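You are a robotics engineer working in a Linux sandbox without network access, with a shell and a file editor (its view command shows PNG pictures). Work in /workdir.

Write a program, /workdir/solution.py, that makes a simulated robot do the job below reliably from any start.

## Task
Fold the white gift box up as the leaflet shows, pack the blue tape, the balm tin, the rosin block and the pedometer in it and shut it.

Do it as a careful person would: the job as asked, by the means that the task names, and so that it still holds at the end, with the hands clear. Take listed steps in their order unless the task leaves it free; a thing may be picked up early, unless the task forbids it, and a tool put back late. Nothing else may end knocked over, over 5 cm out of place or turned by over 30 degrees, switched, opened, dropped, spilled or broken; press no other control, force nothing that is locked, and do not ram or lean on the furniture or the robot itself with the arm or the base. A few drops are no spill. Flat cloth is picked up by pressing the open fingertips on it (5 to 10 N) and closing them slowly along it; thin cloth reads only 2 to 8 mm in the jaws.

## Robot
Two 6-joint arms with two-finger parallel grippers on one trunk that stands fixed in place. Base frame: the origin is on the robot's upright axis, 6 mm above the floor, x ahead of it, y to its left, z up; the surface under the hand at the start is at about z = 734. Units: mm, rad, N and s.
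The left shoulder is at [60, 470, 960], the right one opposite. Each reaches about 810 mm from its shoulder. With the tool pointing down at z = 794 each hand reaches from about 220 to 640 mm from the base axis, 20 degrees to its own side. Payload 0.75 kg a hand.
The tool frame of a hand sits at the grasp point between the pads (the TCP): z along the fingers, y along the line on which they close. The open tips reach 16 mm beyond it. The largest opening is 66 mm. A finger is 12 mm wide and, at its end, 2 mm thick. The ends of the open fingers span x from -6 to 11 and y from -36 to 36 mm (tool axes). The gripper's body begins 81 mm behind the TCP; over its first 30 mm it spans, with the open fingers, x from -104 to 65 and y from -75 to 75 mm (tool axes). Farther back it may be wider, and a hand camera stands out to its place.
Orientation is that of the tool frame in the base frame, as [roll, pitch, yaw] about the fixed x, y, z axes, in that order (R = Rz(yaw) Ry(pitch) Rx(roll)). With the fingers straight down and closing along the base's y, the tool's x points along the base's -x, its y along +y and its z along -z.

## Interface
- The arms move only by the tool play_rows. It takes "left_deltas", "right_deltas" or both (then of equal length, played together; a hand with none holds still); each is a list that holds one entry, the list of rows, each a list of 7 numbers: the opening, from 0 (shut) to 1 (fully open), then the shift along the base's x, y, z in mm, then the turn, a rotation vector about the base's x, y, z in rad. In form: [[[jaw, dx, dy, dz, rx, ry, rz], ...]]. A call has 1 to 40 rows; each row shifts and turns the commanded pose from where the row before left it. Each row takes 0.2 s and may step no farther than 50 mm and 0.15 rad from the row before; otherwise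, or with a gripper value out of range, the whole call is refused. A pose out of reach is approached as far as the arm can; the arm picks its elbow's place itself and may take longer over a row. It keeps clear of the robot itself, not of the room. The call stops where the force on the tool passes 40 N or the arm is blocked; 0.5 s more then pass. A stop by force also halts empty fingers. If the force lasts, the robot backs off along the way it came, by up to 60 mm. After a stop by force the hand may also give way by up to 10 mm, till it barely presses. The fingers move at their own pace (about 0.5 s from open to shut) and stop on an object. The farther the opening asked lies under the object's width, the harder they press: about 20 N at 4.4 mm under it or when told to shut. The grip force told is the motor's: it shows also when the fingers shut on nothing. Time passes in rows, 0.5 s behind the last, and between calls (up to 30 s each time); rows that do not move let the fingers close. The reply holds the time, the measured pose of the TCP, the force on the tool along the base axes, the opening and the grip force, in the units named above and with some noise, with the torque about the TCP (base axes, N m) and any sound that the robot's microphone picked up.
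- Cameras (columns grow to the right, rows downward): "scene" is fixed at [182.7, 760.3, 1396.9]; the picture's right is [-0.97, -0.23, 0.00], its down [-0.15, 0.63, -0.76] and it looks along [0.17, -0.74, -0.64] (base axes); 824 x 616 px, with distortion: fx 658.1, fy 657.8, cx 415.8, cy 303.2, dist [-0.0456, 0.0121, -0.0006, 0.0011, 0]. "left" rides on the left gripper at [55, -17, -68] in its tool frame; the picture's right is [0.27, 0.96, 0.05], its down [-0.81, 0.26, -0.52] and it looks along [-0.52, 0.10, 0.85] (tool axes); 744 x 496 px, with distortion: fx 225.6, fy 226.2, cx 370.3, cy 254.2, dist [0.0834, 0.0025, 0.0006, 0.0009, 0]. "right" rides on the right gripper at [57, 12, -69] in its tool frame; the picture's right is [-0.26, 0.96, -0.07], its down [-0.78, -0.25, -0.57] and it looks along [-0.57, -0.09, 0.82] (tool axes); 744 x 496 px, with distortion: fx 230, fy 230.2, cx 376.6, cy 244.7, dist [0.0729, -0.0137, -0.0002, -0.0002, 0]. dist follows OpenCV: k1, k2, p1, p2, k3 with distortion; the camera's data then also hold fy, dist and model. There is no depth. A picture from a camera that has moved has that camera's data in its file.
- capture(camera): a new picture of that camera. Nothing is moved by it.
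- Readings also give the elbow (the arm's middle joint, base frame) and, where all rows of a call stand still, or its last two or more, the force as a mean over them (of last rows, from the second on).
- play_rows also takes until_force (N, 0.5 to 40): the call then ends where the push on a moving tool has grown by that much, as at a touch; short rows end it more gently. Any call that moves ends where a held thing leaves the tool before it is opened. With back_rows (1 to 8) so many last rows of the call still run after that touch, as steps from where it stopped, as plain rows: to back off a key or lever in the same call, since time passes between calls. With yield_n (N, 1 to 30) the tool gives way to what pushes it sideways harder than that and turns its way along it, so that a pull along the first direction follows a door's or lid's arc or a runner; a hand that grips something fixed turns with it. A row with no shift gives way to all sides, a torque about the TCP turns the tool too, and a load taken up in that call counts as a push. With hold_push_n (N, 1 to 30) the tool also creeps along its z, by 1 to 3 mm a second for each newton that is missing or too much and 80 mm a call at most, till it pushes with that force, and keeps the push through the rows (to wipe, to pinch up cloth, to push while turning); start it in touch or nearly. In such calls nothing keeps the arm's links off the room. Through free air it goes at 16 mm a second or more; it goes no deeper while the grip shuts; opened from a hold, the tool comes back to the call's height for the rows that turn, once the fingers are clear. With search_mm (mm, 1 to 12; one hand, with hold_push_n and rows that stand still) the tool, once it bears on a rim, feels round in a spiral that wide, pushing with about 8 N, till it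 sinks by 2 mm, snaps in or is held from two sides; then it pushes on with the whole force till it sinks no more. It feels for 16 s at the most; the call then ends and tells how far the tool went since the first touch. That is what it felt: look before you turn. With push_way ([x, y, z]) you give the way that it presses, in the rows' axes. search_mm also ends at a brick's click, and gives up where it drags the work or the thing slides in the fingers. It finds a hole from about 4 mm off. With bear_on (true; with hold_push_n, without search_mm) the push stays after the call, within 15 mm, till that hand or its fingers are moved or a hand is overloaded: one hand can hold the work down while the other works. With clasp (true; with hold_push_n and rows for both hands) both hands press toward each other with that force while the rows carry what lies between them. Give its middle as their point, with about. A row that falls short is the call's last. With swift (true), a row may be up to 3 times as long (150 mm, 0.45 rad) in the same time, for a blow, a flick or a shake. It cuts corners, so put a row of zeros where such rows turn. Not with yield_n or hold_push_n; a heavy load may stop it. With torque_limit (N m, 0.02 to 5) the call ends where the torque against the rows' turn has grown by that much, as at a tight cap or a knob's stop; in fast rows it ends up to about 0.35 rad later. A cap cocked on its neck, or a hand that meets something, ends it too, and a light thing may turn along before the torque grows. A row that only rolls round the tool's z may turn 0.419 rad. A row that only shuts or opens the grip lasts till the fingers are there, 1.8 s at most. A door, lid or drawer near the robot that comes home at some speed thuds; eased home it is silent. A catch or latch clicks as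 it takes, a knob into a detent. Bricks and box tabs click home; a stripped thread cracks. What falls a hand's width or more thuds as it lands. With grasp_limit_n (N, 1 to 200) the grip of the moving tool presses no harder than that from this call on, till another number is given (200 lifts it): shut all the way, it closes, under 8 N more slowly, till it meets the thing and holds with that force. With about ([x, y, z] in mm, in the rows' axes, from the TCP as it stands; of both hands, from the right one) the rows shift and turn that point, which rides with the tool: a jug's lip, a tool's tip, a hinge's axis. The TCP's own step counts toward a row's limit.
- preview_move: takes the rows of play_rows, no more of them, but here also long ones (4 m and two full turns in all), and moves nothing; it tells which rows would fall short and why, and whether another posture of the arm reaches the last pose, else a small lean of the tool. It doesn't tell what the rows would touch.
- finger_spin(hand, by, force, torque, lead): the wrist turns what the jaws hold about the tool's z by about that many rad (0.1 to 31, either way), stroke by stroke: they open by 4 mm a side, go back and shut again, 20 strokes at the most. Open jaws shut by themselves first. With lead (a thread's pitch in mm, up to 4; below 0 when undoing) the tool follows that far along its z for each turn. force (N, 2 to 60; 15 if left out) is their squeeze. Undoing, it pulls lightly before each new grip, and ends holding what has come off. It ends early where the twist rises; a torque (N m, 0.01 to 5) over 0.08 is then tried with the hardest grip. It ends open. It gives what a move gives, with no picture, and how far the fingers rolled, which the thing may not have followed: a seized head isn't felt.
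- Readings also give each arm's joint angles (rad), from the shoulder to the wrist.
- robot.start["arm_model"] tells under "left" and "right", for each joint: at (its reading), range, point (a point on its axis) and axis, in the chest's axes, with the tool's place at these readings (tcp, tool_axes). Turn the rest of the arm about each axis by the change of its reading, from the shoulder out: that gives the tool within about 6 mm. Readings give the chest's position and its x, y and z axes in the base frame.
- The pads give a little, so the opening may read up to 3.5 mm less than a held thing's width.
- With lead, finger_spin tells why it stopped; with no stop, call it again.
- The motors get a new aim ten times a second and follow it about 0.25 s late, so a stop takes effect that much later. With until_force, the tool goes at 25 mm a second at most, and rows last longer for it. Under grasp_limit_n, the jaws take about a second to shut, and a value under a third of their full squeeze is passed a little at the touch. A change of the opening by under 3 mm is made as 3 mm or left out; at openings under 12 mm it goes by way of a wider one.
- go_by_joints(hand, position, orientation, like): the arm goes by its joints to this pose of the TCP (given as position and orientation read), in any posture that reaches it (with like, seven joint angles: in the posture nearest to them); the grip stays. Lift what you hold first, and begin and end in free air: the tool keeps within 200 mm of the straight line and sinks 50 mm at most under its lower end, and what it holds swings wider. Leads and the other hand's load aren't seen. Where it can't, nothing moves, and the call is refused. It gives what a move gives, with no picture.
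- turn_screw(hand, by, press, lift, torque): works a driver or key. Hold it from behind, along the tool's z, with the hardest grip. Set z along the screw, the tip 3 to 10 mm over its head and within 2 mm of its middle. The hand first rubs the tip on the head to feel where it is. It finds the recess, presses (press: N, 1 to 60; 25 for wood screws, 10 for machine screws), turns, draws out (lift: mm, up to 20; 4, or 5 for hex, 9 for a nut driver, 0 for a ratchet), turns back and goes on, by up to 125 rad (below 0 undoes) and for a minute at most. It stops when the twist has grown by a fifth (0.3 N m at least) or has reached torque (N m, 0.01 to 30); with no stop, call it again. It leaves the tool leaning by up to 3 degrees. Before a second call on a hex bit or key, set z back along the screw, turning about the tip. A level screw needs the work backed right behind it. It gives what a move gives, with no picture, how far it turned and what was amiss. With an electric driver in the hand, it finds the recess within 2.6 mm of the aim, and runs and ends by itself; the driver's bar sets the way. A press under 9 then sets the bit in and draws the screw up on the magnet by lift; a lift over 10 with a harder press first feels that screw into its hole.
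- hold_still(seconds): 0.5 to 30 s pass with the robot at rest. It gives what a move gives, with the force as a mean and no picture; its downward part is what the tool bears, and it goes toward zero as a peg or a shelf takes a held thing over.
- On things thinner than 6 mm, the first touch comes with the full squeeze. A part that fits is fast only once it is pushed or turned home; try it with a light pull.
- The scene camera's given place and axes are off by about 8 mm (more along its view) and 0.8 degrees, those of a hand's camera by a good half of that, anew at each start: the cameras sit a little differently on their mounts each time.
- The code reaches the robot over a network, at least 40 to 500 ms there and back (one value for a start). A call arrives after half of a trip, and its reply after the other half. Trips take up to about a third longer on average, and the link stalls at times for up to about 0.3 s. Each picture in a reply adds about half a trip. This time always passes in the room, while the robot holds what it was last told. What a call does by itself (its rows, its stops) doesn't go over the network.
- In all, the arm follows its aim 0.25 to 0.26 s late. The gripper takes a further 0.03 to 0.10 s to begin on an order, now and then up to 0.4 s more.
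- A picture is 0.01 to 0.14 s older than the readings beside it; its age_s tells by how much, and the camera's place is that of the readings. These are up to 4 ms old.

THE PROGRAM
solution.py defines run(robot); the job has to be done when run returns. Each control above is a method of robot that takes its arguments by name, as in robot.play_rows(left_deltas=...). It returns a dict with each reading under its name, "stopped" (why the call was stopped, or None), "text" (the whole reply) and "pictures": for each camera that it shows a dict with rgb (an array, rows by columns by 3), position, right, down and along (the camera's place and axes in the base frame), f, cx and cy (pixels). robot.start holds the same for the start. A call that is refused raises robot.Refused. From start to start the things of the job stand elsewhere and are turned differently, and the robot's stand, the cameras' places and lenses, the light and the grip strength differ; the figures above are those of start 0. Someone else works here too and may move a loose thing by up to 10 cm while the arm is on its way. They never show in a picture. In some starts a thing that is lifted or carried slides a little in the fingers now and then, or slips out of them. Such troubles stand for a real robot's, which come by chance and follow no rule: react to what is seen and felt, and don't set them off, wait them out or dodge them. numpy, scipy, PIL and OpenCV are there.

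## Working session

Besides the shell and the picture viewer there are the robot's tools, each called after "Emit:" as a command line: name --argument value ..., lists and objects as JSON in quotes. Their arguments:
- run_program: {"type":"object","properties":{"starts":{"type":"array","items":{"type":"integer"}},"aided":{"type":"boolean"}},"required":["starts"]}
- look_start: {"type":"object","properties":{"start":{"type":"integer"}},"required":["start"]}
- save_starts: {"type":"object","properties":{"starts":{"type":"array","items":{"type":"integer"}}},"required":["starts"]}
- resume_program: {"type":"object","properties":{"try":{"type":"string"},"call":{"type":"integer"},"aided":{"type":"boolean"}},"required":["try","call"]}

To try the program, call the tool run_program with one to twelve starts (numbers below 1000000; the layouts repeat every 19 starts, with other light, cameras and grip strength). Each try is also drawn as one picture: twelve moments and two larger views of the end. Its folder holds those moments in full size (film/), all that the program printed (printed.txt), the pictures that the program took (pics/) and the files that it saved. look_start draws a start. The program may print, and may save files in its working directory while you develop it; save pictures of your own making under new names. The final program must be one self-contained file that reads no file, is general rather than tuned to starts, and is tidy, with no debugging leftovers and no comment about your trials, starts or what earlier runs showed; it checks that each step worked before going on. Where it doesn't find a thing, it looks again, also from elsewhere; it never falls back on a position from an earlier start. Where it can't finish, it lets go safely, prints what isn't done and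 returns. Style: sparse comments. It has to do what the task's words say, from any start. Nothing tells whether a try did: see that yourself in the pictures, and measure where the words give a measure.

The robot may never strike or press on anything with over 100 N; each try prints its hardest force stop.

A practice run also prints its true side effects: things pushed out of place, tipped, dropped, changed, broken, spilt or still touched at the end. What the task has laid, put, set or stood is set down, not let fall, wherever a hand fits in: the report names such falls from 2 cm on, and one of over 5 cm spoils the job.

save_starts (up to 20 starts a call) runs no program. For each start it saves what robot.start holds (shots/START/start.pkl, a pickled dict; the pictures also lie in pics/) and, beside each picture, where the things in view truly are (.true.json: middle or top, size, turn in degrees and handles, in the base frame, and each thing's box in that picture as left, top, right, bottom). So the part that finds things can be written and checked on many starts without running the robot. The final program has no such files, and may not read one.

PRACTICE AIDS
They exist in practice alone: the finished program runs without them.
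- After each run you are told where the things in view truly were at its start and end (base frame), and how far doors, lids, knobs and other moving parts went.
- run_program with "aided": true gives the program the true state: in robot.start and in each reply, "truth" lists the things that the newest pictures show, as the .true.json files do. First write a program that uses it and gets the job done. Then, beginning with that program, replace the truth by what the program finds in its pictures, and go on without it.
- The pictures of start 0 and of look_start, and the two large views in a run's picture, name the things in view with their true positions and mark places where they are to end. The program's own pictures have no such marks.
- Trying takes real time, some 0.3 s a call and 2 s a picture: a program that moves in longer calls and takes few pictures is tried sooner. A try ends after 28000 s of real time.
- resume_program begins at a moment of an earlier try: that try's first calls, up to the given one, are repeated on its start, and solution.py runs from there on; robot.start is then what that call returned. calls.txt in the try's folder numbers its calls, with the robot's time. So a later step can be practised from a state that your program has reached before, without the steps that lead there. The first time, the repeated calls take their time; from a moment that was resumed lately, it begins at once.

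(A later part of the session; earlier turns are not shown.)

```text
truly, parts that move: white gift box left front ear turns from 90 (shut) to 0 (open) degrees: -0 at the start, -27.2 to 144.2 on the way, 89.6 at the end; white gift box left side turns from 90 (shut) to 0 (open) degrees: 0 at the start, 0 to 145.9 on the way, 90.2 at the end; white gift box front wall turns from 90 (shut) to 0 (open) degrees: -0 at the start, -0 to 90.5 on the way, 89.5 at the end; white gift box wall top turns from 90 (shut) to 0 (open) degrees: -0 at the start, -0.1 to 97.3 on the way, 79.7 at the end; white gift box inner wall turns from 90 (shut) to 0 (open) degrees: 0 at the start, 0 to 109.8 on the way, 99.3 at the end; white gift box right front ear turns from 90 (shut) to 0 (open) degrees: -0 at the start, -27.2 to 150.9 on the way, 89.6 at the end; white gift box left back ear turns from 90 (shut) to 0 (open) degrees: 0 at the start, -27.2 to 148.3 on the way, 89.4 at the end; white gift box right side turns from 90 (shut) to 0 (open) degrees: 0 at the start, 0 to 145.9 on the way, 89.6 at the end
[382,60,8 c4.9] [382,60,8 c4.9] holds [353,89,7 c0.6] holds start [379,82,0 c1.2] holds start [376,145,11 c2.3] holds fold fold fold [371,109,2 c0.4] holds fold strai strai start roll [400,55,6 c3.3] pinch fold fold [398,44,9 c2.3] raise(2.4) [390,45,23 c1.0] pinch bend bend bend trans trans trans trans [410,23,13 c0.6] pinch closi DONE

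start 81: the program ran to its end; ended at 2517 s after 893 calls; force stops 0; side effects: none; picture: runs/085_start81/film.png
truly, at the start (base frame, mm): white gift box middle [344.0, 336.0, 733.0], turned -4.0 degrees; blue tape middle [385.0, -99.0, 746.0], turned 88.0 degrees; white gift box inside top [345.0, 337.0, 735.0], turned -4.0 degrees; balm tin middle [461.0, -76.0, 746.0], turned -35.0 degrees; rosin block middle [415.0, 11.0, 746.0], turned -3.0 degrees; pedometer middle [341.0, -38.0, 745.0], turned -78.0 degrees; white gift box right side middle [450.0, 329.0, 733.0], turned to 0.0 degrees (shut 90.0, open 0.0); white gift box right front ear middle [443.0, 217.0, 733.0], turned to -0.0 degrees (shut 90.0, open 0.0); white gift box front wall middle [338.0, 225.0, 733.0], turned to -0.0 degrees (shut 90.0, open 0.0); white gift box right back ear middle [457.0, 439.0, 733.0], turned to 0.0 degrees (shut 90.0, open 0.0); gift goods tray middle [405.0, -39.0, 737.0], turned 40.0 degrees; white gift box wall top middle [336.0, 198.0, 733.0], turned to -0.0 degrees (shut 90.0, open 0.0); white gift box back wall middle [351.0, 446.0, 733.0], turned to -0.0 degrees (shut 90.0, open 0.0); white gift box inner wall middle [334.0, 171.0, 733.0], turned to 0.0 degrees (shut 90.0, open 0.0); white gift box left side middle [239.0, 342.0, 733.0], turned to 0.0 degrees (shut 90.0, open 0.0); white gift box left front ear middle [232.0, 230.0, 733.0], turned to -0.0 degrees (shut 90.0, open 0.0)
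truly, at the end (base frame, mm): white gift box inside top [403.0, 206.0, 735.0], turned 15.0 degrees; white gift box lid middle [402.0, 211.0, 778.0], turned to 94.8 degrees (shut 90.0, open 0.0); white gift box back wall middle [381.0, 289.0, 758.0], turned to 87.5 degrees (shut 90.0, open 0.0); white gift box right back ear middle [435.0, 299.0, 758.0], turned to 89.4 degrees (shut 90.0, open 0.0); white gift box left lid wing middle [328.0, 189.0, 759.0], turned to 90.0 degrees (shut 90.0, open 0.0); white gift box left side middle [325.0, 184.0, 758.0], turned to 89.8 degrees (shut 90.0, open 0.0); white gift box right lid wing middle [477.0, 229.0, 759.0], turned to 87.8 degrees (shut 90.0, open 0.0); white gift box wall top middle [425.0, 124.0, 782.0], turned to 79.2 degrees (shut 90.0, open 0.0); white gift box right side middle [482.0, 225.0, 758.0], turned to 89.6 degrees (shut 90.0, open 0.0); white gift box inner wall middle [424.0, 127.0, 759.0], turned to 99.8 degrees (shut 90.0, open 0.0); white gift box lid flap middle [423.0, 132.0, 755.0], turned to 84.9 degrees (shut 90.0, open 0.0); white gift box front wall middle [426.0, 121.0, 758.0], turned to 89.5 degrees (shut 90.0, open 0.0); gift goods tray middle [400.0, -45.0, 737.0], turned 42.0 degrees; gift box leaflet middle [706.0, 345.0, 865.0], turned -102.0 degrees
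truly, parts that move: white gift box right side turns from 90 (shut) to 0 (open) degrees: 0 at the start, 0 to 146.5 on the way, 89.6 at the end; white gift box right front ear turns from 90 (shut) to 0 (open) degrees: -0 at the start, -27.9 to 146.3 on the way, 89.6 at the end; white gift box front wall turns from 90 (shut) to 0 (open) degrees: -0 at the start, -0 to 90.5 on the way, 89.5 at the end; white gift box right back ear turns from 90 (shut) to 0 (open) degrees: 0 at the start, -27.9 to 151.2 on the way, 89.4 at the end; white gift box wall top turns from 90 (shut) to 0 (open) degrees: -0 at the start, -0.1 to 97.3 on the way, 79.2 at the end; white gift box back wall turns from 90 (shut) to 0 (open) degrees: -0 at the start, -2 to 90.5 on the way, 87.5 at the end; white gift box inner wall turns from 90 (shut) to 0 (open) degrees: 0 at the start, 0 to 111.6 on the way, 99.8 at the end; white gift box left side turns from 90 (shut) to 0 (open) degrees: 0 at the start, 0 to 152.9 on the way, 89.8 at the end
[382,70,11 c58.3] [382,80,11 c2.8] pinch holds(40.6) holds holds start start fold fold fold fold strai [384,74,12 c0.4] holds start roll [440,25,6 c3.2] pinch fold fold [436,8,9 c2.1] raise(2.2) [390,45,23 c1.0] pinch bend bend bend trans !#706 the rosin block has slipped! trans trans trans trans [403,208,15 c0.7] pinch pinch pinch closi DONE

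start 84: the program ran to its end; ended at 1918 s after 745 calls; force stops 0; side effects: none; picture: runs/085_start84/film.png
truly, at the start (base frame, mm): white gift box middle [320.0, 102.0, 734.0], turned -9.0 degrees; blue tape middle [461.0, -290.0, 747.0], turned -8.0 degrees; white gift box inside top [320.0, 104.0, 736.0], turned -9.0 degrees; balm tin middle [380.0, -179.0, 747.0], turned 179.0 degrees; rosin block middle [389.0, -257.0, 747.0], turned 99.0 degrees; pedometer middle [445.0, -153.0, 746.0], turned -63.0 degrees; gift goods tray middle [423.0, -227.0, 738.0], turned 10.0 degrees; white gift box front wall middle [303.0, -7.0, 734.0], turned to -0.0 degrees (shut 90.0, open 0.0); white gift box right front ear middle [407.0, -25.0, 734.0], turned to -0.0 degrees (shut 90.0, open 0.0); white gift box right side middle [425.0, 86.0, 734.0], turned to 0.0 degrees (shut 90.0, open 0.0); white gift box wall top middle [299.0, -35.0, 734.0], turned to -0.0 degrees (shut 90.0, open 0.0); white gift box inner wall middle [295.0, -61.0, 734.0], turned to 0.0 degrees (shut 90.0, open 0.0); white gift box left side middle [216.0, 118.0, 734.0], turned to 0.0 degrees (shut 90.0, open 0.0); white gift box back wall middle [337.0, 211.0, 734.0], turned to -0.0 degrees (shut 90.0, open 0.0); white gift box right back ear middle [441.0, 195.0, 734.0], turned to 0.0 degrees (shut 90.0, open 0.0); white gift box left back ear middle [233.0, 227.0, 734.0], turned to 0.0 degrees (shut 90.0, open 0.0)
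truly, at the end (base frame, mm): white gift box inside top [404.0, 14.0, 736.0], turned 12.0 degrees; gift goods tray middle [424.0, -223.0, 738.0], turned 10.0 degrees; white gift box back wall middle [387.0, 99.0, 758.0], turned to 87.5 degrees (shut 90.0, open 0.0); white gift box right back ear middle [441.0, 106.0, 758.0], turned to 89.4 degrees (shut 90.0, open 0.0); white gift box wall top middle [422.0, -69.0, 783.0], turned to 79.2 degrees (shut 90.0, open 0.0); gift box leaflet middle [626.0, 203.0, 865.0], turned -82.0 degrees; white gift box front wall middle [422.0, -72.0, 758.0], turned to 89.5 degrees (shut 90.0, open 0.0); white gift box inner wall middle [421.0, -65.0, 760.0], turned to 99.8 degrees (shut 90.0, open 0.0); white gift box lid middle [403.0, 20.0, 779.0], turned to 94.8 degrees (shut 90.0, open 0.0); white gift box right front ear middle [473.0, -58.0, 759.0], turned to 89.6 degrees (shut 90.0, open 0.0); white gift box left lid wing middle [328.0, 1.0, 760.0], turned to 89.5 degrees (shut 90.0, open 0.0); white gift box left side middle [325.0, -4.0, 758.0], turned to 89.8 degrees (shut 90.0, open 0.0); white gift box right lid wing middle [479.0, 33.0, 760.0], turned to 88.7 degrees (shut 90.0, open 0.0); white gift box right side middle [485.0, 30.0, 758.0], turned to 89.6 degrees (shut 90.0, open 0.0)
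truly, parts that move: white gift box front wall turns from 90 (shut) to 0 (open) degrees: -0 at the start, -0 to 90.5 on the way, 89.5 at the end; white gift box right front ear turns from 90 (shut) to 0 (open) degrees: -0 at the start, -21.1 to 147.5 on the way, 89.6 at the end; white gift box right side turns from 90 (shut) to 0 (open) degrees: 0 at the start, 0 to 143.6 on the way, 89.6 at the end; white gift box wall top turns from 90 (shut) to 0 (open) degrees: -0 at the start, -0.1 to 97.5 on the way, 79.2 at the end; white gift box inner wall turns from 90 (shut) to 0 (open) degrees: 0 at the start, 0 to 111.1 on the way, 99.8 at the end; white gift box left side turns from 90 (shut) to 0 (open) degrees: 0 at the start, 0 to 146.6 on the way, 89.8 at the end; white gift box back wall turns from 90 (shut) to 0 (open) degrees: -0 at the start, -2.1 to 90.5 on the way, 87.5 at the end; white gift box right back ear turns from 90 (shut) to 0 (open) degrees: 0 at the start, -21.1 to 152.7 on the way, 89.4 at the end
[382,90,11 c4.0] [382,70,11 c3.8] holds start start [388,94,7 c0.8] holds fold [373,95,10 c0.6] holds fold fold [377,91,10 c0.8] holds fold strai strai start roll [410,55,9 c3.6] pinch fold fold [409,53,12 c2.2] raise(2.2) [390,25,23 c0.8] pinch bend bend bend trans trans trans trans [400,17,12 c1.4] pinch closi(1.5) DONE

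start 86: the program ran to its end; ended at 2048 s after 769 calls; force stops 0; side effects: none; picture: runs/085_start86/film.png
truly, at the start (base frame, mm): white gift box middle [388.0, 245.0, 744.0], turned -11.0 degrees; blue tape middle [343.0, -82.0, 757.0], turned -26.0 degrees; white gift box inside top [389.0, 246.0, 746.0], turned -11.0 degrees; balm tin middle [269.0, -125.0, 757.0], turned 178.0 degrees; rosin block middle [404.0, -139.0, 757.0], turned -70.0 degrees; pedometer middle [343.0, -201.0, 756.0], turned -52.0 degrees; white gift box front wall middle [367.0, 136.0, 744.0], turned to -0.0 degrees (shut 90.0, open 0.0); white gift box left side middle [285.0, 265.0, 744.0], turned to 0.0 degrees (shut 90.0, open 0.0); white gift box wall top middle [362.0, 109.0, 744.0], turned to -0.0 degrees (shut 90.0, open 0.0); white gift box left front ear middle [264.0, 154.0, 744.0], turned to -0.0 degrees (shut 90.0, open 0.0); white gift box inner wall middle [357.0, 83.0, 744.0], turned to 0.0 degrees (shut 90.0, open 0.0); white gift box right side middle [492.0, 225.0, 744.0], turned to 0.0 degrees (shut 90.0, open 0.0); white gift box right front ear middle [471.0, 114.0, 744.0], turned to -0.0 degrees (shut 90.0, open 0.0); white gift box back wall middle [409.0, 353.0, 744.0], turned to -0.0 degrees (shut 90.0, open 0.0); white gift box left back ear middle [306.0, 373.0, 744.0], turned to 0.0 degrees (shut 90.0, open 0.0); white gift box right back ear middle [513.0, 333.0, 744.0], turned to 0.0 degrees (shut 90.0, open 0.0)
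truly, at the end (base frame, mm): white gift box inside top [392.0, 138.0, 746.0], turned 19.0 degrees; white gift box back wall middle [364.0, 219.0, 769.0], turned to 87.5 degrees (shut 90.0, open 0.0); white gift box right back ear middle [417.0, 233.0, 769.0], turned to 89.4 degrees (shut 90.0, open 0.0); white gift box lid middle [390.0, 143.0, 789.0], turned to 94.8 degrees (shut 90.0, open 0.0); white gift box left lid wing middle [318.0, 115.0, 770.0], turned to 89.3 degrees (shut 90.0, open 0.0); white gift box left side middle [315.0, 110.0, 769.0], turned to 90.3 degrees (shut 90.0, open 0.0); white gift box right lid wing middle [464.0, 165.0, 770.0], turned to 88.6 degrees (shut 90.0, open 0.0); white gift box right side middle [470.0, 162.0, 769.0], turned to 89.6 degrees (shut 90.0, open 0.0); gift goods tray middle [338.0, -137.0, 748.0], turned -139.0 degrees; white gift box wall top middle [419.0, 57.0, 793.0], turned to 79.8 degrees (shut 90.0, open 0.0); white gift box inner wall middle [418.0, 61.0, 770.0], turned to 99.3 degrees (shut 90.0, open 0.0); white gift box front wall middle [420.0, 54.0, 769.0], turned to 89.5 degrees (shut 90.0, open 0.0); white gift box right front ear middle [469.0, 74.0, 769.0], turned to 89.6 degrees (shut 90.0, open 0.0)
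truly, parts that move: white gift box front wall turns from 90 (shut) to 0 (open) degrees: -0 at the start, -0 to 90.5 on the way, 89.5 at the end; white gift box left side turns from 90 (shut) to 0 (open) degrees: 0 at the start, 0 to 148.8 on the way, 90.3 at the end; white gift box wall top turns from 90 (shut) to 0 (open) degrees: -0 at the start, -0.1 to 97.5 on the way, 79.8 at the end; white gift box left front ear turns from 90 (shut) to 0 (open) degrees: -0 at the start, -37.5 to 147.3 on the way, 89.6 at the end; white gift box inner wall turns from 90 (shut) to 0 (open) degrees: 0 at the start, 0 to 110.6 on the way, 99.3 at the end; white gift box right side turns from 90 (shut) to 0 (open) degrees: 0 at the start, 0 to 145.5 on the way, 89.6 at the end; white gift box right front ear turns from 90 (shut) to 0 (open) degrees: -0 at the start, -26.1 to 146.7 on the way, 89.6 at the end; white gift box back wall turns from 90 (shut) to 0 (open) degrees: -0 at the start, -2 to 90.5 on the way, 87.5 at the end
[362,120,11 c35.2] [382,80,11 c2.3] pinch holds holds start start fold fold fold fold strai strai [387,73,12 c0.5] holds start roll [430,45,9 c2.9] pinch fold fold [428,32,9 c2.0] raise(2.0) [410,35,20 c1.6] pinch bend bend bend trans trans trans trans [402,139,19 c0.1] pinch pinch closi DONE

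start 87: the program ran to its end; ended at 1919 s after 743 calls; force stops 0; side effects: none; picture: runs/085_start87/film.png
truly, at the start (base frame, mm): white gift box middle [322.0, 103.0, 746.0], turned -19.0 degrees; blue tape middle [344.0, -268.0, 758.0], turned 24.0 degrees; white gift box inside top [322.0, 105.0, 747.0], turned -19.0 degrees; balm tin middle [399.0, -328.0, 758.0], turned 137.0 degrees; rosin block middle [465.0, -250.0, 758.0], turned 156.0 degrees; pedometer middle [404.0, -202.0, 757.0], turned 104.0 degrees; white gift box right side middle [421.0, 68.0, 746.0], turned to 0.0 degrees (shut 90.0, open 0.0); white gift box front wall middle [285.0, -1.0, 746.0], turned to -0.0 degrees (shut 90.0, open 0.0); white gift box right front ear middle [384.0, -38.0, 746.0], turned to -0.0 degrees (shut 90.0, open 0.0); white gift box wall top middle [276.0, -27.0, 746.0], turned to -0.0 degrees (shut 90.0, open 0.0); white gift box back wall middle [358.0, 208.0, 746.0], turned to -0.0 degrees (shut 90.0, open 0.0); white gift box inner wall middle [267.0, -52.0, 746.0], turned to 0.0 degrees (shut 90.0, open 0.0); white gift box left side middle [222.0, 138.0, 746.0], turned to 0.0 degrees (shut 90.0, open 0.0); white gift box right back ear middle [458.0, 172.0, 746.0], turned to 0.0 degrees (shut 90.0, open 0.0); white gift box left front ear middle [185.0, 32.0, 746.0], turned to -0.0 degrees (shut 90.0, open 0.0); white gift box left back ear middle [259.0, 242.0, 746.0], turned to 0.0 degrees (shut 90.0, open 0.0)
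truly, at the end (base frame, mm): white gift box middle [406.0, 54.0, 746.0], turned 12.0 degrees; white gift box inside top [406.0, 56.0, 747.0], turned 12.0 degrees; gift goods tray middle [408.0, -249.0, 749.0], turned -32.0 degrees; white gift box back wall middle [387.0, 140.0, 770.0], turned to 87.5 degrees (shut 90.0, open 0.0); white gift box right back ear middle [442.0, 147.0, 770.0], turned to 89.4 degrees (shut 90.0, open 0.0); white gift box lid middle [405.0, 61.0, 790.0], turned to 94.8 degrees (shut 90.0, open 0.0); white gift box left lid wing middle [330.0, 42.0, 772.0], turned to 88.4 degrees (shut 90.0, open 0.0); white gift box left side middle [327.0, 36.0, 770.0], turned to 89.9 degrees (shut 90.0, open 0.0); white gift box wall top middle [424.0, -28.0, 794.0], turned to 79.6 degrees (shut 90.0, open 0.0); white gift box right lid wing middle [481.0, 75.0, 772.0], turned to 88.2 degrees (shut 90.0, open 0.0); white gift box right side middle [486.0, 72.0, 770.0], turned to 89.9 degrees (shut 90.0, open 0.0); white gift box front wall middle [425.0, -31.0, 770.0], turned to 89.5 degrees (shut 90.0, open 0.0); white gift box inner wall middle [424.0, -24.0, 771.0], turned to 99.4 degrees (shut 90.0, open 0.0); white gift box right front ear middle [475.0, -16.0, 770.0], turned to 89.6 degrees (shut 90.0, open 0.0)
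truly, parts that move: white gift box right side turns from 90 (shut) to 0 (open) degrees: 0 at the start, -0.1 to 144.5 on the way, 89.9 at the end; white gift box front wall turns from 90 (shut) to 0 (open) degrees: -0 at the start, -0 to 90.5 on the way, 89.5 at the end; white gift box right front ear turns from 90 (shut) to 0 (open) degrees: -0 at the start, -23.4 to 149.6 on the way, 89.6 at the end; white gift box wall top turns from 90 (shut) to 0 (open) degrees: -0 at the start, -0.1 to 97.2 on the way, 79.6 at the end; white gift box back wall turns from 90 (shut) to 0 (open) degrees: -0 at the start, -2 to 90.5 on the way, 87.5 at the end; white gift box inner wall turns from 90 (shut) to 0 (open) degrees: 0 at the start, 0 to 110.8 on the way, 99.4 at the end; white gift box left side turns from 90 (shut) to 0 (open) degrees: 0 at the start, 0 to 146.7 on the way, 89.9 at the end; white gift box right back ear turns from 90 (shut) to 0 (open) degrees: 0 at the start, -23.4 to 153 on the way, 89.4 at the end
[382,90,8 c2.4] [382,90,8 c2.4] holds start start [396,96,14 c0.7] holds fold fold fold [374,99,5 c0.3] holds fold strai strai start roll [430,45,9 c3.2] pinch fold fold [430,34,12 c2.1] raise(2.2) [390,45,23 c1.2] pinch bend bend bend trans trans trans trans [407,56,12 c0.7] pinch closi DONE

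start 88: the program ran to its end; ended at 2260 s after 879 calls; force stops 0; side effects: none; picture: runs/085_start88/film.png
truly, at the start (base frame, mm): white gift box middle [348.0, 205.0, 736.0], turned 7.0 degrees; blue tape middle [417.0, -108.0, 749.0], turned 106.0 degrees; white gift box inside top [347.0, 206.0, 738.0], turned 7.0 degrees; balm tin middle [498.0, -173.0, 749.0], turned 44.0 degrees; rosin block middle [375.0, -152.0, 749.0], turned -125.0 degrees; pedometer middle [416.0, -216.0, 748.0], turned 23.0 degrees; white gift box front wall middle [360.0, 95.0, 736.0], turned to -0.0 degrees (shut 90.0, open 0.0); white gift box left side middle [243.0, 192.0, 736.0], turned to 0.0 degrees (shut 90.0, open 0.0); white gift box wall top middle [364.0, 67.0, 736.0], turned to -0.0 degrees (shut 90.0, open 0.0); white gift box left front ear middle [256.0, 81.0, 736.0], turned to -0.0 degrees (shut 90.0, open 0.0); white gift box inner wall middle [367.0, 41.0, 736.0], turned to 0.0 degrees (shut 90.0, open 0.0); white gift box right side middle [453.0, 217.0, 736.0], turned to 0.0 degrees (shut 90.0, open 0.0); white gift box right front ear middle [465.0, 105.0, 736.0], turned to -0.0 degrees (shut 90.0, open 0.0); white gift box back wall middle [335.0, 315.0, 736.0], turned to -0.0 degrees (shut 90.0, open 0.0); white gift box left back ear middle [230.0, 302.0, 736.0], turned to 0.0 degrees (shut 90.0, open 0.0); gift goods tray middle [424.0, -158.0, 740.0], turned 120.0 degrees
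truly, at the end (base frame, mm): white gift box inside top [445.0, 107.0, 738.0], turned 18.0 degrees; white gift box back wall middle [419.0, 188.0, 761.0], turned to 87.5 degrees (shut 90.0, open 0.0); white gift box right back ear middle [472.0, 201.0, 761.0], turned to 89.5 degrees (shut 90.0, open 0.0); white gift box lid middle [444.0, 112.0, 781.0], turned to 94.8 degrees (shut 90.0, open 0.0); gift goods tray middle [425.0, -156.0, 740.0], turned 122.0 degrees; white gift box left lid wing middle [371.0, 85.0, 762.0], turned to 88.7 degrees (shut 90.0, open 0.0); white gift box left side middle [368.0, 80.0, 761.0], turned to 90.2 degrees (shut 90.0, open 0.0); white gift box right lid wing middle [518.0, 133.0, 762.0], turned to 88.2 degrees (shut 90.0, open 0.0); white gift box right side middle [523.0, 130.0, 761.0], turned to 89.6 degrees (shut 90.0, open 0.0); white gift box wall top middle [472.0, 25.0, 785.0], turned to 79.1 degrees (shut 90.0, open 0.0); white gift box lid flap middle [469.0, 33.0, 758.0], turned to 84.9 degrees (shut 90.0, open 0.0); white gift box inner wall middle [470.0, 29.0, 762.0], turned to 99.9 degrees (shut 90.0, open 0.0); white gift box front wall middle [473.0, 22.0, 761.0], turned to 89.5 degrees (shut 90.0, open 0.0); white gift box right front ear middle [521.0, 42.0, 761.0], turned to 89.6 degrees (shut 90.0, open 0.0); gift box leaflet middle [711.0, 310.0, 868.0], turned -95.0 degrees
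truly, parts that move: white gift box front wall turns from 90 (shut) to 0 (open) degrees: -0 at the start, -0 to 90.5 on the way, 89.5 at the end; white gift box left side turns from 90 (shut) to 0 (open) degrees: 0 at the start, 0 to 149.9 on the way, 90.2 at the end; white gift box wall top turns from 90 (shut) to 0 (open) degrees: -0 at the start, -0.1 to 97.4 on the way, 79.1 at the end; white gift box left front ear turns from 90 (shut) to 0 (open) degrees: -0 at the start, -41.7 to 147.2 on the way, 89.6 at the end; white gift box inner wall turns from 90 (shut) to 0 (open) degrees: 0 at the start, 0 to 110.9 on the way, 99.9 at the end; white gift box right side turns from 90 (shut) to 0 (open) degrees: 0 at the start, 0 to 142.2 on the way, 89.6 at the end; white gift box right front ear turns from 90 (shut) to 0 (open) degrees: -0 at the start, -17 to 145.1 on the way, 89.6 at the end; white gift box back wall turns from 90 (shut) to 0 (open) degrees: -0 at the start, -2 to 90.5 on the way, 87.5 at the end
[372,110,8 c17.7] [382,90,8 c2.9] pinch holds start [387,55,11 c3.9] holds [380,76,13 c1.8] holds [388,52,14 c4.5] holds start [383,85,14 c0.6] holds fold fold [408,86,8 c0.7] holds holds fold fold strai strai start roll [430,35,6 c3.1] pinch fold fold [429,23,9 c2.2] raise(2.2) [430,45,29 c1.3] pinch bend bend bend trans trans trans trans [442,108,19 c0.7] pinch pinch closi DONE

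start 90: the program ran to its end; ended at 1954 s after 760 calls; force stops 0; side effects: none; picture: runs/085_start90/film.png
truly, at the start (base frame, mm): white gift box middle [406.0, 88.0, 748.0], turned 27.0 degrees; blue tape middle [366.0, -247.0, 760.0], turned -18.0 degrees; white gift box inside top [406.0, 89.0, 749.0], turned 27.0 degrees; balm tin middle [431.0, -277.0, 760.0], turned 97.0 degrees; rosin block middle [359.0, -170.0, 760.0], turned 177.0 degrees; pedometer middle [447.0, -179.0, 759.0], turned 75.0 degrees; gift goods tray middle [404.0, -224.0, 751.0], turned 1.0 degrees; white gift box left side middle [312.0, 40.0, 748.0], turned to 0.0 degrees (shut 90.0, open 0.0); white gift box left front ear middle [363.0, -60.0, 748.0], turned to -0.0 degrees (shut 90.0, open 0.0); white gift box left back ear middle [263.0, 139.0, 748.0], turned to 0.0 degrees (shut 90.0, open 0.0); white gift box front wall middle [456.0, -11.0, 748.0], turned to -0.0 degrees (shut 90.0, open 0.0); white gift box inner wall middle [481.0, -60.0, 748.0], turned to 0.0 degrees (shut 90.0, open 0.0); white gift box back wall middle [357.0, 187.0, 748.0], turned to -0.0 degrees (shut 90.0, open 0.0); white gift box wall top middle [469.0, -36.0, 748.0], turned to -0.0 degrees (shut 90.0, open 0.0); white gift box left lid wing middle [222.0, 241.0, 748.0], turned to 0.0 degrees (shut 90.0, open 0.0); white gift box right side middle [501.0, 135.0, 748.0], turned to 0.0 degrees (shut 90.0, open 0.0)
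truly, at the end (base frame, mm): white gift box inside top [402.0, 9.0, 749.0], turned 17.0 degrees; gift goods tray middle [404.0, -224.0, 751.0], turned 1.0 degrees; white gift box back wall middle [376.0, 91.0, 772.0], turned to 87.9 degrees (shut 90.0, open 0.0); white gift box wall top middle [427.0, -72.0, 797.0], turned to 79.5 degrees (shut 90.0, open 0.0); white gift box right back ear middle [430.0, 104.0, 772.0], turned to 89.4 degrees (shut 90.0, open 0.0); white gift box left back ear middle [325.0, 71.0, 772.0], turned to 89.4 degrees (shut 90.0, open 0.0); white gift box front wall middle [428.0, -75.0, 772.0], turned to 89.5 degrees (shut 90.0, open 0.0); white gift box inner wall middle [426.0, -68.0, 774.0], turned to 99.5 degrees (shut 90.0, open 0.0); white gift box lid middle [400.0, 14.0, 793.0], turned to 94.4 degrees (shut 90.0, open 0.0); white gift box right front ear middle [477.0, -56.0, 772.0], turned to 89.6 degrees (shut 90.0, open 0.0); white gift box left side middle [324.0, -16.0, 772.0], turned to 89.6 degrees (shut 90.0, open 0.0); white gift box left lid wing middle [327.0, -11.0, 774.0], turned to 90.1 degrees (shut 90.0, open 0.0); white gift box right lid wing middle [475.0, 35.0, 774.0], turned to 87.9 degrees (shut 90.0, open 0.0); gift box leaflet middle [676.0, 223.0, 879.0], turned -85.0 degrees; white gift box right side middle [480.0, 32.0, 772.0], turned to 89.6 degrees (shut 90.0, open 0.0)
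truly, parts that move: white gift box left side turns from 90 (shut) to 0 (open) degrees: 0 at the start, 0 to 150.8 on the way, 89.6 at the end; white gift box left front ear turns from 90 (shut) to 0 (open) degrees: -0 at the start, -45.1 to 146.9 on the way, 89.6 at the end; white gift box left back ear turns from 90 (shut) to 0 (open) degrees: 0 at the start, -45.1 to 145.2 on the way, 89.4 at the end; white gift box front wall turns from 90 (shut) to 0 (open) degrees: -0 at the start, -0 to 90.5 on the way, 89.5 at the end; white gift box inner wall turns from 90 (shut) to 0 (open) degrees: 0 at the start, 0 to 107.4 on the way, 99.5 at the end; white gift box back wall turns from 90 (shut) to 0 (open) degrees: -0 at the start, -2 to 90.5 on the way, 87.9 at the end; white gift box wall top turns from 90 (shut) to 0 (open) degrees: -0 at the start, -0 to 97.4 on the way, 79.5 at the end; white gift box left lid wing turns from 90 (shut) to 0 (open) degrees: 0 at the start, 0 to 151.5 on the way, 90.1 at the end
[382,90,8 c2.8] [382,70,11 c2.5] holds start start fold fold [381,112,6 c0.5] holds holds fold fold strai start strai roll(1.5) [430,45,9 c3.0] pinch fold fold [430,33,11 c2.1] raise(2.1) [410,25,20 c1.3] pinch bend bend bend trans trans(2.1) trans trans trans closi DONE

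start 91: the program ran to its end; ended at 2302 s after 884 calls; force stops 0; side effects: none; picture: runs/085_start91/film.png
truly, at the start (base frame, mm): white gift box middle [439.0, 281.0, 741.0], turned -27.0 degrees; blue tape middle [409.0, -143.0, 754.0], turned 143.0 degrees; white gift box inside top [440.0, 283.0, 743.0], turned -27.0 degrees; balm tin middle [515.0, -146.0, 754.0], turned 24.0 degrees; rosin block middle [456.0, -60.0, 754.0], turned 109.0 degrees; pedometer middle [532.0, -62.0, 753.0], turned 20.0 degrees; gift goods tray middle [473.0, -99.0, 745.0], turned -11.0 degrees; white gift box front wall middle [389.0, 182.0, 741.0], turned to -0.0 degrees (shut 90.0, open 0.0); white gift box left front ear middle [294.0, 229.0, 741.0], turned to -0.0 degrees (shut 90.0, open 0.0); white gift box wall top middle [377.0, 158.0, 741.0], turned to -0.0 degrees (shut 90.0, open 0.0); white gift box inner wall middle [365.0, 134.0, 741.0], turned to 0.0 degrees (shut 90.0, open 0.0); white gift box left side middle [345.0, 329.0, 741.0], turned to 0.0 degrees (shut 90.0, open 0.0); white gift box right front ear middle [483.0, 133.0, 741.0], turned to -0.0 degrees (shut 90.0, open 0.0); white gift box right side middle [534.0, 234.0, 741.0], turned to 0.0 degrees (shut 90.0, open 0.0); white gift box back wall middle [489.0, 380.0, 741.0], turned to -0.0 degrees (shut 90.0, open 0.0); white gift box left back ear middle [395.0, 427.0, 741.0], turned to 0.0 degrees (shut 90.0, open 0.0)
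truly, at the end (base frame, mm): white gift box inside top [412.0, 128.0, 743.0], turned 20.0 degrees; white gift box back wall middle [382.0, 208.0, 765.0], turned to 87.5 degrees (shut 90.0, open 0.0); white gift box right back ear middle [434.0, 223.0, 765.0], turned to 89.4 degrees (shut 90.0, open 0.0); white gift box lid middle [410.0, 133.0, 786.0], turned to 94.8 degrees (shut 90.0, open 0.0); white gift box left side middle [336.0, 98.0, 765.0], turned to 90.1 degrees (shut 90.0, open 0.0); white gift box right lid wing middle [483.0, 157.0, 767.0], turned to 87.8 degrees (shut 90.0, open 0.0); white gift box right side middle [489.0, 154.0, 765.0], turned to 89.8 degrees (shut 90.0, open 0.0); white gift box wall top middle [441.0, 48.0, 790.0], turned to 80.2 degrees (shut 90.0, open 0.0); white gift box lid flap middle [438.0, 55.0, 763.0], turned to 84.9 degrees (shut 90.0, open 0.0); white gift box inner wall middle [440.0, 51.0, 767.0], turned to 98.9 degrees (shut 90.0, open 0.0); gift goods tray middle [475.0, -96.0, 745.0], turned -11.0 degrees; white gift box front wall middle [442.0, 45.0, 765.0], turned to 89.5 degrees (shut 90.0, open 0.0)
truly, parts that move: white gift box front wall turns from 90 (shut) to 0 (open) degrees: -0 at the start, -0 to 90.5 on the way, 89.5 at the end; white gift box left front ear turns from 90 (shut) to 0 (open) degrees: -0 at the start, -28.3 to 147.2 on the way, 89.6 at the end; white gift box wall top turns from 90 (shut) to 0 (open) degrees: -0 at the start, -0.1 to 97.1 on the way, 80.2 at the end; white gift box inner wall turns from 90 (shut) to 0 (open) degrees: 0 at the start, 0 to 109.8 on the way, 98.9 at the end; white gift box left side turns from 90 (shut) to 0 (open) degrees: 0 at the start, 0 to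 146.8 on the way, 90.1 at the end; white gift box right front ear turns from 90 (shut) to 0 (open) degrees: -0 at the start, -27.9 to 148.1 on the way, 89.6 at the end; white gift box right side turns from 90 (shut) to 0 (open) degrees: 0 at the start, 0 to 146.6 on the way, 89.8 at the end; white gift box back wall turns from 90 (shut) to 0 (open) degrees: -0 at the start, -2 to 90.7 on the way, 87.5 at the end
[382,120,8 c48.7] [382,90,8 c2.8] pinch holds(21.3) holds holds holds start start start fold fold fold [397,88,2 c0.5] holds fold strai strai start roll [430,55,3 c3.3] pinch fold fold [429,42,9 c2.2] raise(2.3) [390,45,23 c1.1] pinch bend bend bend trans trans trans trans !#761 the pedometer has slipped! trans [408,135,22 c0.5] pinch pinch closi closi DONE

start 92: the program ran to its end; ended at 2074 s after 734 calls; force stops 0; side effects: none; picture: runs/085_start92/film.png
truly, at the start (base frame, mm): white gift box middle [373.0, 19.0, 736.0], turned -16.0 degrees; blue tape middle [407.0, -366.0, 749.0], turned -71.0 degrees; white gift box inside top [373.0, 21.0, 738.0], turned -16.0 degrees; balm tin middle [418.0, -294.0, 749.0], turned -102.0 degrees; rosin block middle [310.0, -330.0, 749.0], turned -42.0 degrees; pedometer middle [323.0, -406.0, 748.0], turned -145.0 degrees; white gift box left side middle [271.0, 48.0, 736.0], turned to 0.0 degrees (shut 90.0, open 0.0); white gift box left front ear middle [241.0, -61.0, 736.0], turned to -0.0 degrees (shut 90.0, open 0.0); white gift box front wall middle [343.0, -88.0, 736.0], turned to -0.0 degrees (shut 90.0, open 0.0); white gift box wall top middle [335.0, -114.0, 736.0], turned to -0.0 degrees (shut 90.0, open 0.0); white gift box inner wall middle [328.0, -140.0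, 736.0], turned to 0.0 degrees (shut 90.0, open 0.0); gift goods tray middle [369.0, -348.0, 740.0], turned 104.0 degrees; white gift box left back ear middle [301.0, 154.0, 736.0], turned to 0.0 degrees (shut 90.0, open 0.0); white gift box back wall middle [403.0, 126.0, 736.0], turned to -0.0 degrees (shut 90.0, open 0.0); white gift box right side middle [475.0, -10.0, 736.0], turned to 0.0 degrees (shut 90.0, open 0.0); white gift box right front ear middle [444.0, -118.0, 736.0], turned to -0.0 degrees (shut 90.0, open 0.0)
truly, at the end (base frame, mm): white gift box inside top [464.0, 7.0, 738.0], turned 19.0 degrees; gift goods tray middle [369.0, -348.0, 740.0], turned 104.0 degrees; white gift box back wall middle [435.0, 89.0, 761.0], turned to 87.5 degrees (shut 90.0, open 0.0); white gift box wall top middle [492.0, -73.0, 785.0], turned to 79.2 degrees (shut 90.0, open 0.0); white gift box right back ear middle [488.0, 102.0, 761.0], turned to 89.4 degrees (shut 90.0, open 0.0); white gift box front wall middle [493.0, -76.0, 761.0], turned to 89.5 degrees (shut 90.0, open 0.0); white gift box inner wall middle [490.0, -70.0, 762.0], turned to 99.8 degrees (shut 90.0, open 0.0); white gift box left side middle [387.0, -21.0, 761.0], turned to 89.7 degrees (shut 90.0, open 0.0); white gift box lid flap middle [489.0, -65.0, 758.0], turned to 84.9 degrees (shut 90.0, open 0.0); white gift box left lid wing middle [390.0, -15.0, 762.0], turned to 89.5 degrees (shut 90.0, open 0.0); white gift box lid middle [462.0, 12.0, 781.0], turned to 94.8 degrees (shut 90.0, open 0.0); white gift box right lid wing middle [536.0, 36.0, 762.0], turned to 88.4 degrees (shut 90.0, open 0.0); white gift box right side middle [541.0, 33.0, 761.0], turned to 89.9 degrees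 (shut 90.0, open 0.0)
truly, parts that move: white gift box left side turns from 90 (shut) to 0 (open) degrees: 0 at the start, 0 to 146.7 on the way, 89.7 at the end; white gift box left front ear turns from 90 (shut) to 0 (open) degrees: -0 at the start, -27.9 to 144.3 on the way, 89.6 at the end; white gift box front wall turns from 90 (shut) to 0 (open) degrees: -0 at the start, -0 to 90.5 on the way, 89.5 at the end; white gift box wall top turns from 90 (shut) to 0 (open) degrees: -0 at the start, -0.1 to 97.3 on the way, 79.2 at the end; white gift box inner wall turns from 90 (shut) to 0 (open) degrees: 0 at the start, 0 to 111 on the way, 99.8 at the end; white gift box left back ear turns from 90 (shut) to 0 (open) degrees: 0 at the start, -27.9 to 147.4 on the way, 89.4 at the end; white gift box back wall turns from 90 (shut) to 0 (open) degrees: -0 at the start, -2 to 90.5 on the way, 87.5 at the end; white gift box right side turns from 90 (shut) to 0 (open) degrees: 0 at the start, 0 to 146 on the way, 89.9 at the end
[382,90,8 c2.8] [382,90,8 c2.8] holds start start [409,92,6 c0.8] holds fold fold fold fold strai strai start roll [430,35,6 c3.1] pinch fold fold [429,20,12 c2.2] raise(2.3) [420,35,20 c1.4] pinch bend [447,26,28 c0.6] pinch bend bend trans trans trans trans [467,4,19 c0.7] pinch closi DONE

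start 94: the program ran to its end; ended at 2095 s after 710 calls; force stops 0; side effects: none; picture: runs/085_start94/film.png
truly, at the start (base frame, mm): white gift box middle [476.0, 126.0, 750.0], turned -3.0 degrees; blue tape middle [496.0, -283.0, 763.0], turned -49.0 degrees; white gift box inside top [476.0, 128.0, 752.0], turned -3.0 degrees; balm tin middle [439.0, -265.0, 763.0], turned -167.0 degrees; rosin block middle [499.0, -139.0, 763.0], turned -109.0 degrees; pedometer middle [578.0, -207.0, 762.0], turned -117.0 degrees; white gift box left front ear middle [364.0, 20.0, 750.0], turned to -0.0 degrees (shut 90.0, open 0.0); white gift box left side middle [370.0, 132.0, 750.0], turned to 0.0 degrees (shut 90.0, open 0.0); gift goods tray middle [509.0, -223.0, 754.0], turned -27.0 degrees; white gift box front wall middle [470.0, 16.0, 750.0], turned to -0.0 degrees (shut 90.0, open 0.0); white gift box wall top middle [468.0, -12.0, 750.0], turned to -0.0 degrees (shut 90.0, open 0.0); white gift box inner wall middle [467.0, -39.0, 750.0], turned to 0.0 degrees (shut 90.0, open 0.0); white gift box left back ear middle [376.0, 242.0, 750.0], turned to 0.0 degrees (shut 90.0, open 0.0); white gift box back wall middle [482.0, 237.0, 750.0], turned to -0.0 degrees (shut 90.0, open 0.0); white gift box right front ear middle [575.0, 8.0, 750.0], turned to -0.0 degrees (shut 90.0, open 0.0); white gift box right side middle [581.0, 121.0, 750.0], turned to 0.0 degrees (shut 90.0, open 0.0)
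truly, at the end (base frame, mm): white gift box inside top [412.0, 16.0, 752.0], turned 18.0 degrees; white gift box back wall middle [385.0, 98.0, 775.0], turned to 87.5 degrees (shut 90.0, open 0.0); white gift box right back ear middle [438.0, 111.0, 775.0], turned to 89.4 degrees (shut 90.0, open 0.0); white gift box wall top middle [438.0, -65.0, 799.0], turned to 79.4 degrees (shut 90.0, open 0.0); gift goods tray middle [515.0, -182.0, 754.0], turned -12.0 degrees; white gift box front wall middle [439.0, -68.0, 775.0], turned to 89.5 degrees (shut 90.0, open 0.0); white gift box inner wall middle [437.0, -61.0, 776.0], turned to 99.6 degrees (shut 90.0, open 0.0); white gift box lid flap middle [436.0, -57.0, 772.0], turned to 84.9 degrees (shut 90.0, open 0.0); white gift box lid middle [410.0, 21.0, 795.0], turned to 94.8 degrees (shut 90.0, open 0.0); white gift box left side middle [335.0, -11.0, 775.0], turned to 89.6 degrees (shut 90.0, open 0.0); white gift box left lid wing middle [337.0, -5.0, 776.0], turned to 88.9 degrees (shut 90.0, open 0.0); white gift box right front ear middle [488.0, -49.0, 775.0], turned to 89.6 degrees (shut 90.0, open 0.0); white gift box right lid wing middle [484.0, 43.0, 776.0], turned to 88.7 degrees (shut 90.0, open 0.0); white gift box right side middle [490.0, 40.0, 775.0], turned to 89.6 degrees (shut 90.0, open 0.0)
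truly, parts that move: white gift box left front ear turns from 90 (shut) to 0 (open) degrees: -0 at the start, -27.9 to 146.5 on the way, 89.6 at the end; white gift box left side turns from 90 (shut) to 0 (open) degrees: 0 at the start, 0 to 146.7 on the way, 89.6 at the end; white gift box front wall turns from 90 (shut) to 0 (open) degrees: -0 at the start, -0 to 90.5 on the way, 89.5 at the end; white gift box wall top turns from 90 (shut) to 0 (open) degrees: -0 at the start, -0.1 to 97.5 on the way, 79.4 at the end; white gift box inner wall turns from 90 (shut) to 0 (open) degrees: 0 at the start, 0 to 109 on the way, 99.6 at the end; white gift box left back ear turns from 90 (shut) to 0 (open) degrees: 0 at the start, -27.9 to 147.3 on the way, 89.4 at the end; white gift box back wall turns from 90 (shut) to 0 (open) degrees: -0 at the start, -2.1 to 90.5 on the way, 87.5 at the end; white gift box right front ear turns from 90 (shut) to 0 (open) degrees: -0 at the start, -20.8 to 148.4 on the way, 89.6 at the end
[382,100,8 c2.8] [382,90,8 c2.5] holds start start fold fold fold fold strai strai start roll [430,45,9 c3.0] pinch fold fold [432,33,11 c2.1] raise(2.1) [420,35,20 c1.3] pinch bend bend bend trans trans !#599 the balm tin is not in the fingers! trans trans trans closi DONE
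```

```bash
cd /workdir && cat tmp/g.sh && for d in runs/085_start*; do echo "== $d"; sed -n '/######## pack/,/######## return_tray/p' $d/log.txt | grep -E "^#[0-9]+ see" | tail -1 | cut -c1-28; for g in "blue tape" "balm tin" "rosin block" "pedometer"; do grep -E "     $g [12] [0-9]" $d/log.txt | tail -1 | tr -s ' ' | tr '\n' '|'; done; echo; done
```

```text
grep -v "glance\|see \|trial >\| r(" runs/$1/log.txt | cut -c1-110 | sed 's/  */ /g' | awk '/=====/{n=0} {print}' | awk '/ 2 |>>|=====/{print; next} /rosin|balm|blue|pedo/{k=$2; $1=""; s=$NF; if(last[k]!=s){print; last[k]=s}}' | head -${2:-70}
== runs/085_start77
#666 see (396,6,17) Ls=90 Rs
#661 blue tape 1 441,-15,-0 h0 440,-14,756,-62,0|#635 balm tin 1 350,33,0 h0 348,34,756,-44,0|#614 rosin block 1 420,54,-72 h0 418,54,756,-72,0|#685 pedometer 1 371,-40,18 h0 370,-38,755,-162,0|
== runs/085_start78
#686 see (372,26,21) Ls=90 R
#681 blue tape 1 421,8,0 h0 425,11,748,-26,0|#658 balm tin 1 332,46,0 h0 335,48,748,-98,0|#635 rosin block 1 399,73,-68 h0 401,75,748,112,0|#707 pedometer 1 357,-18,-68 h0 360,-16,747,112,0|
== runs/085_start80
#720 see (378,23,21) Ls=90 R
#715 blue tape 1 426,3,-0 h0 426,0,762,20,0|#691 balm tin 1 336,44,-0 h0 337,43,762,-49,0|#668 rosin block 1 413,77,-69 h0 412,74,762,110,0|#737 pedometer 1 361,-21,-69 h0 362,-23,761,-69,0|
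== runs/085_start81
#790 see (372,48,23) Ls=90 R
#785 blue tape 1 426,33,0 h0 424,34,755,52,32|#757 balm tin 1 329,64,0 h0 330,66,745,-9,0|#735 rosin block 1 402,67,-69 h0 403,69,745,-69,0|#814 pedometer 1 359,5,-66 h0 360,7,744,-66,0|
== runs/085_start84
#684 see (379,9,20) Ls=90 Rs
#679 blue tape 1 427,-10,0 h0 429,-12,746,17,0|#656 balm tin 1 334,28,-0 h0 337,27,746,-160,0|#635 rosin block 1 402,56,-67 h0 404,54,746,-69,0|#700 pedometer 1 361,-36,-70 h0 362,-37,745,-70,0|
== runs/085_start86
#689 see (402,19,18) Ls=90 R
#684 blue tape 1 444,1,-0 h0 436,1,756,-9,0|#663 balm tin 1 362,44,0 h0 355,43,756,-174,0|#638 rosin block 1 423,67,-71 h0 415,66,756,109,0|#706 pedometer 1 379,-21,-72 h0 372,-21,755,-71,0|
== runs/085_start87
#675 see (376,25,21) Ls=90 R
#670 blue tape 1 424,7,-0 h0 423,8,757,44,0|#646 balm tin 1 334,50,0 h0 333,51,757,158,0|#622 rosin block 1 401,77,-69 h0 400,78,757,111,0|#695 pedometer 1 357,-16,-69 h0 356,-17,756,111,0|
== runs/085_start88
#798 see (409,19,27) Ls=90 R
#793 blue tape 1 460,7,0 h0 462,5,748,131,0|#772 balm tin 1 363,34,0 h0 366,33,748,70,0|#749 rosin block 1 426,71,23 h0 429,67,748,27,0|#814 pedometer 1 395,-29,-63 h0 399,-29,747,-63,0|
== runs/085_start90
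#709 see (398,7,17) Ls=90 Rs
#704 blue tape 1 440,-13,-0 h0 443,-11,759,-1,0|#680 balm tin 1 353,34,0 h0 355,36,759,114,0|#657 rosin block 1 419,54,-73 h0 421,57,759,-73,0|#728 pedometer 1 372,-35,-73 h0 375,-33,758,-73,0|
== runs/085_start91
#771 see (376,23,22) Ls=90 R
#743 blue tape 1 425,7,0 h0 424,6,753,165,0|#716 balm tin 1 333,46,0 h0 332,47,753,26,0|#691 rosin block 1 396,73,-66 h0 396,72,753,112,0|#788 pedometer 1 359,-18,-68 h0 358,-18,752,-68,0|
== runs/085_start92
#669 see (434,3,27) Ls=90 Rs
#664 blue tape 1 483,-9,-0 h0 481,-5,748,135,0|#641 balm tin 1 389,24,-0 h0 387,28,748,-115,0|#618 rosin block 1 449,55,-63 h0 447,59,748,117,0|#689 pedometer 1 422,-43,-63 h0 420,-39,747,117,0|
== runs/085_start94
#662 see (406,15,18) Ls=90 R
#657 blue tape 1 450,-6,-0 h0 454,-6,762,-12,0|#633 balm tin 1 364,41,0 h0 368,42,762,-114,0|#586 rosin block 1 430,61,-71 h0 433,62,762,-72,0|#678 pedometer 1 383,-29,-72 h0 388,-27,761,-71,0|
```

```bash
cd /workdir && sed -n '/######## make_room/,/######## fold_front/p' runs/085_start94/log.txt | cut -c1-200 | head -40; sed -n '/######## pack/,/#6[12][0-9]/p' runs/085_start94/log.txt | cut -c1-170 | head -70
```

```text
#63 ######## make_room
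#63 >> [382,100,8 c2.8]
#63 8s
#63 >> [382,90,8 c2.5]
#63 7s
#67 gauge [-6.7 -2.5] -0.2
#67 see (471,126,-3)  | err [1.8 1.2] 0.1  q 458 5 530
#67 ===== holds cost 0.03 | l j4 0.48 room 89 [(0,160),0,(0,0)] | r j1 0.28 room 66 [(0,-160),0,(20,0)] | apart 164
#69   glance (471,125,-3)  | err [1.5 1. ] 0.1  q 205 5 264
#70         l(-1,160,10.9)e(-1,0,-1)w0F(-1,-1,1)7
#71         l(-1,159,1.6)e(-1,-1,0)w0F(-0,1,-9)13
#72         l(-1,159,1.6)e(-1,-1,0)w0F(-0,1,-9)15
#73         l(-1,159,1.6)e(-1,-1,0)w0F(-0,1,-9)14 r(2,-156,13.0)e(-1,-1,-1)w0F(-0,0,0)5
#74         l(-1,159,1.6)e(-1,-1,0)w0F(-0,1,-9)13 r(5,-155,14.4)e(2,1,1)w0F(0,-1,0)19
#75         l(-1,159,1.6)e(-1,-1,0)w0F(-0,1,-9)14 r(4,-155,13.4)e(0,0,-0)w0F(0,-0,0)5
#76         l(-1,159,1.6)e(-1,-1,0)w0F(-0,1,-9)15 r(3,-157,3.8)e(-1,-1,0)w0F(1,3,-11)13
#77         l(-129,129,2.1)e(-3,5,1)w0F(-3,-1,-11)15 r(-63,-193,4.3)e(-2,-6,1)w0F(-1,7,-16)17
#78         l(-123,124,4.6)e(4,0,3)w0F(-2,-2,-4)5 r(-63,-193,4.3)e(-2,-6,1)w0F(-2,8,-16)17
#79         l(-125,126,61.0)e(1,2,-0)w0F(-3,-2,2)10 r(-63,-193,4.3)e(-2,-6,1)w0F(-2,8,-16)17
#81         r(-57,-185,9.5)e(4,2,6)w0F(-1,4,-5)5
#82         r(-59,-187,62.3)e(2,-0,-1)w0F(1,-1,1)9
#87 see (387,102,5)  | err [2.1 1. ] 0.1  q 356 5 395
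#87 ######## recalibrate
#117 ===== touch cost 0.00 | l j1 0.40 room 89 [0,0,0,(0,0)]
#127 calibrated left True 2.1 27 [ -2.3  -0.4   4.5   2.8  13.9 -31.1] [-2.9 -1.  -4.8] z 749.5 rms 0.36 [[470.9 125.5  -0.1]
 [389.3 102.8   0.1]]
#127 ===== touch cost 0.00 | r j1 0.27 room 89 [0,-160,0,(0,0)]
#139 calibrated right True 2.1 27 [  0.7   1.2   2.7  -7.8  24.8 -58.7] [-0.4  6.1 -6.6] z 749.6 rms 0.36 [[470.9 125.5  -0.1]
 [389.3 102.9   0.1]]
#139 ######## fold_front
#560 ######## pack
#562     rosin block 1 494,-140,71 h0 499,-139,763,-109,0
#562     balm tin 1 433,-267,0 h0 439,-265,763,-167,0
#562     blue tape 1 491,-286,0 h0 496,-283,763,-49,0
#562     pedometer 1 571,-208,62 h0 578,-207,762,-117,0
#567 see (405,17,18) Ls=90 Rs=89 Lf=90 Rf=90 Lb=86 Rb=89 F=90 T=79 I=100 B=26 lid=11 Lw=89 Rw=89 flap=70 | err [1.1 0. ] 0.2 Rf-3 I-3 q 430 380 468
#569     rosin block 1 494,-140,71 h0 499,-139,763,-109,0
#569     balm tin 1 434,-266,0 h0 439,-265,763,-167,0
#569     blue tape 1 491,-285,0 h0 496,-283,763,-49,0
#569     pedometer 1 572,-208,62 h0 578,-207,762,-117,0
#569 ===== transfers cost 0.19 | r j1 0.15 room 46 [270,-35,0]
#571     rosin block 2 495,-139,71 h0 499,-139,763,-109,0
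#572         r(23,-167,30.6)e(1,1,-0)w61F(-0,1,-0)15
#573         r(34,-177,10.9)e(0,0,1)w61F(2,0,-2)15
#574         r(36,-176,11.1)e(2,1,2)w47F(1,0,-1)9
#575         r(35,-178,58.3)e(1,-1,-0)w45F(1,1,-0)8
#576         r(36,36,75.9)e(1,1,1)w45F(1,0,-1)21
#577         r(34,37,21.5)e(-1,2,3)w45F(5,0,-3)20
#578         r(35,35,20.6)e(0,0,2)w45F(1,-0,-1)17
#579         r(36,36,21.1)e(1,1,3)w45F(0,-0,-1)9
#580         r(36,35,18.6)e(1,-0,0)w45F(-2,0,0)13
#581         r(37,36,13.4)e(2,1,5)w45F(0,0,-2)18
#582         r(37,34,11.8)e(2,-1,3)w59F(-1,0,-1)23
#583         r(36,34,76.4)e(1,-1,-3)w59F(-3,-0,2)9
#586     rosin block 1 430,61,-71 h0 433,62,762,-72,0
#586     balm tin 1 False 450,-271,763,-163,0
#586     blue tape 1 False 511,-289,763,-43,0
#586     pedometer 1 577,-207,69 h0 582,-206,762,-113,0
#591 see (405,17,18) Ls=90 Rs=89 Lf=90 Rf=90 Lb=86 Rb=89 F=90 T=79 I=100 B=26 lid=11 Lw=89 Rw=89 flap=70 | err [1.1 0.2] 0.2 I-3 q 419 362 460
#593     balm tin 1 444,-273,-0 h0 450,-271,763,-163,0
#593     blue tape 1 506,-291,-0 h0 511,-289,763,-43,0
#593     pedometer 1 576,-208,67 h0 582,-206,762,-113,0
#593 ===== transfers cost 0.03 | r j1 0.21 room 78 [0,-15,0]
#595     balm tin 2 445,-272,0 h0 450,-271,763,-163,0
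#596         r(-64,-285,32.4)e(-2,-1,-2)w66F(-1,0,3)12
#597         r(-63,-286,34.9)e(-0,-1,0)w66F(-0,1,-0)7
#598         r(-57,-287,7.5)e(-0,0,-2)w66F(-1,1,3)12
#599         r(-53,-287,8.9)e(3,-0,-1)w3F(-4,4,3)11
#599 >> !#599 the balm tin is not in the fingers!
#599 trial > pack > transfer
#600         r(-53,-287,7.2)e(0,-0,-2)w15F(-1,0,3)10
#601         r(-54,-288,74.4)e(-0,-0,1)w15F(0,1,-1)9
#604     balm tin 1 False 484,-250,763,-134,0
#604     blue tape 1 False 533,-250,763,-30,0
#604     pedometer 1 564,-166,80 h0 569,-165,762,-101,0
#604     balm tin 1 False 484,-250,763,-134,0
#606     balm tin 1 False 484,-250,763,-134,0
#606     blue tape 1 False 533,-250,763,-30,0
#606     pedometer 1 False 569,-165,762,-101,0
#606     balm tin 2 False 484,-250,763,-134,0
#608     balm tin 1 False 484,-250,763,-134,0
#608     blue tape 1 False 533,-250,763,-30,0
#608     pedometer 1 False 569,-165,762,-101,0
#608     balm tin 2 False 484,-250,763,-134,0
#610     balm tin 1 False 484,-250,763,-134,0
```

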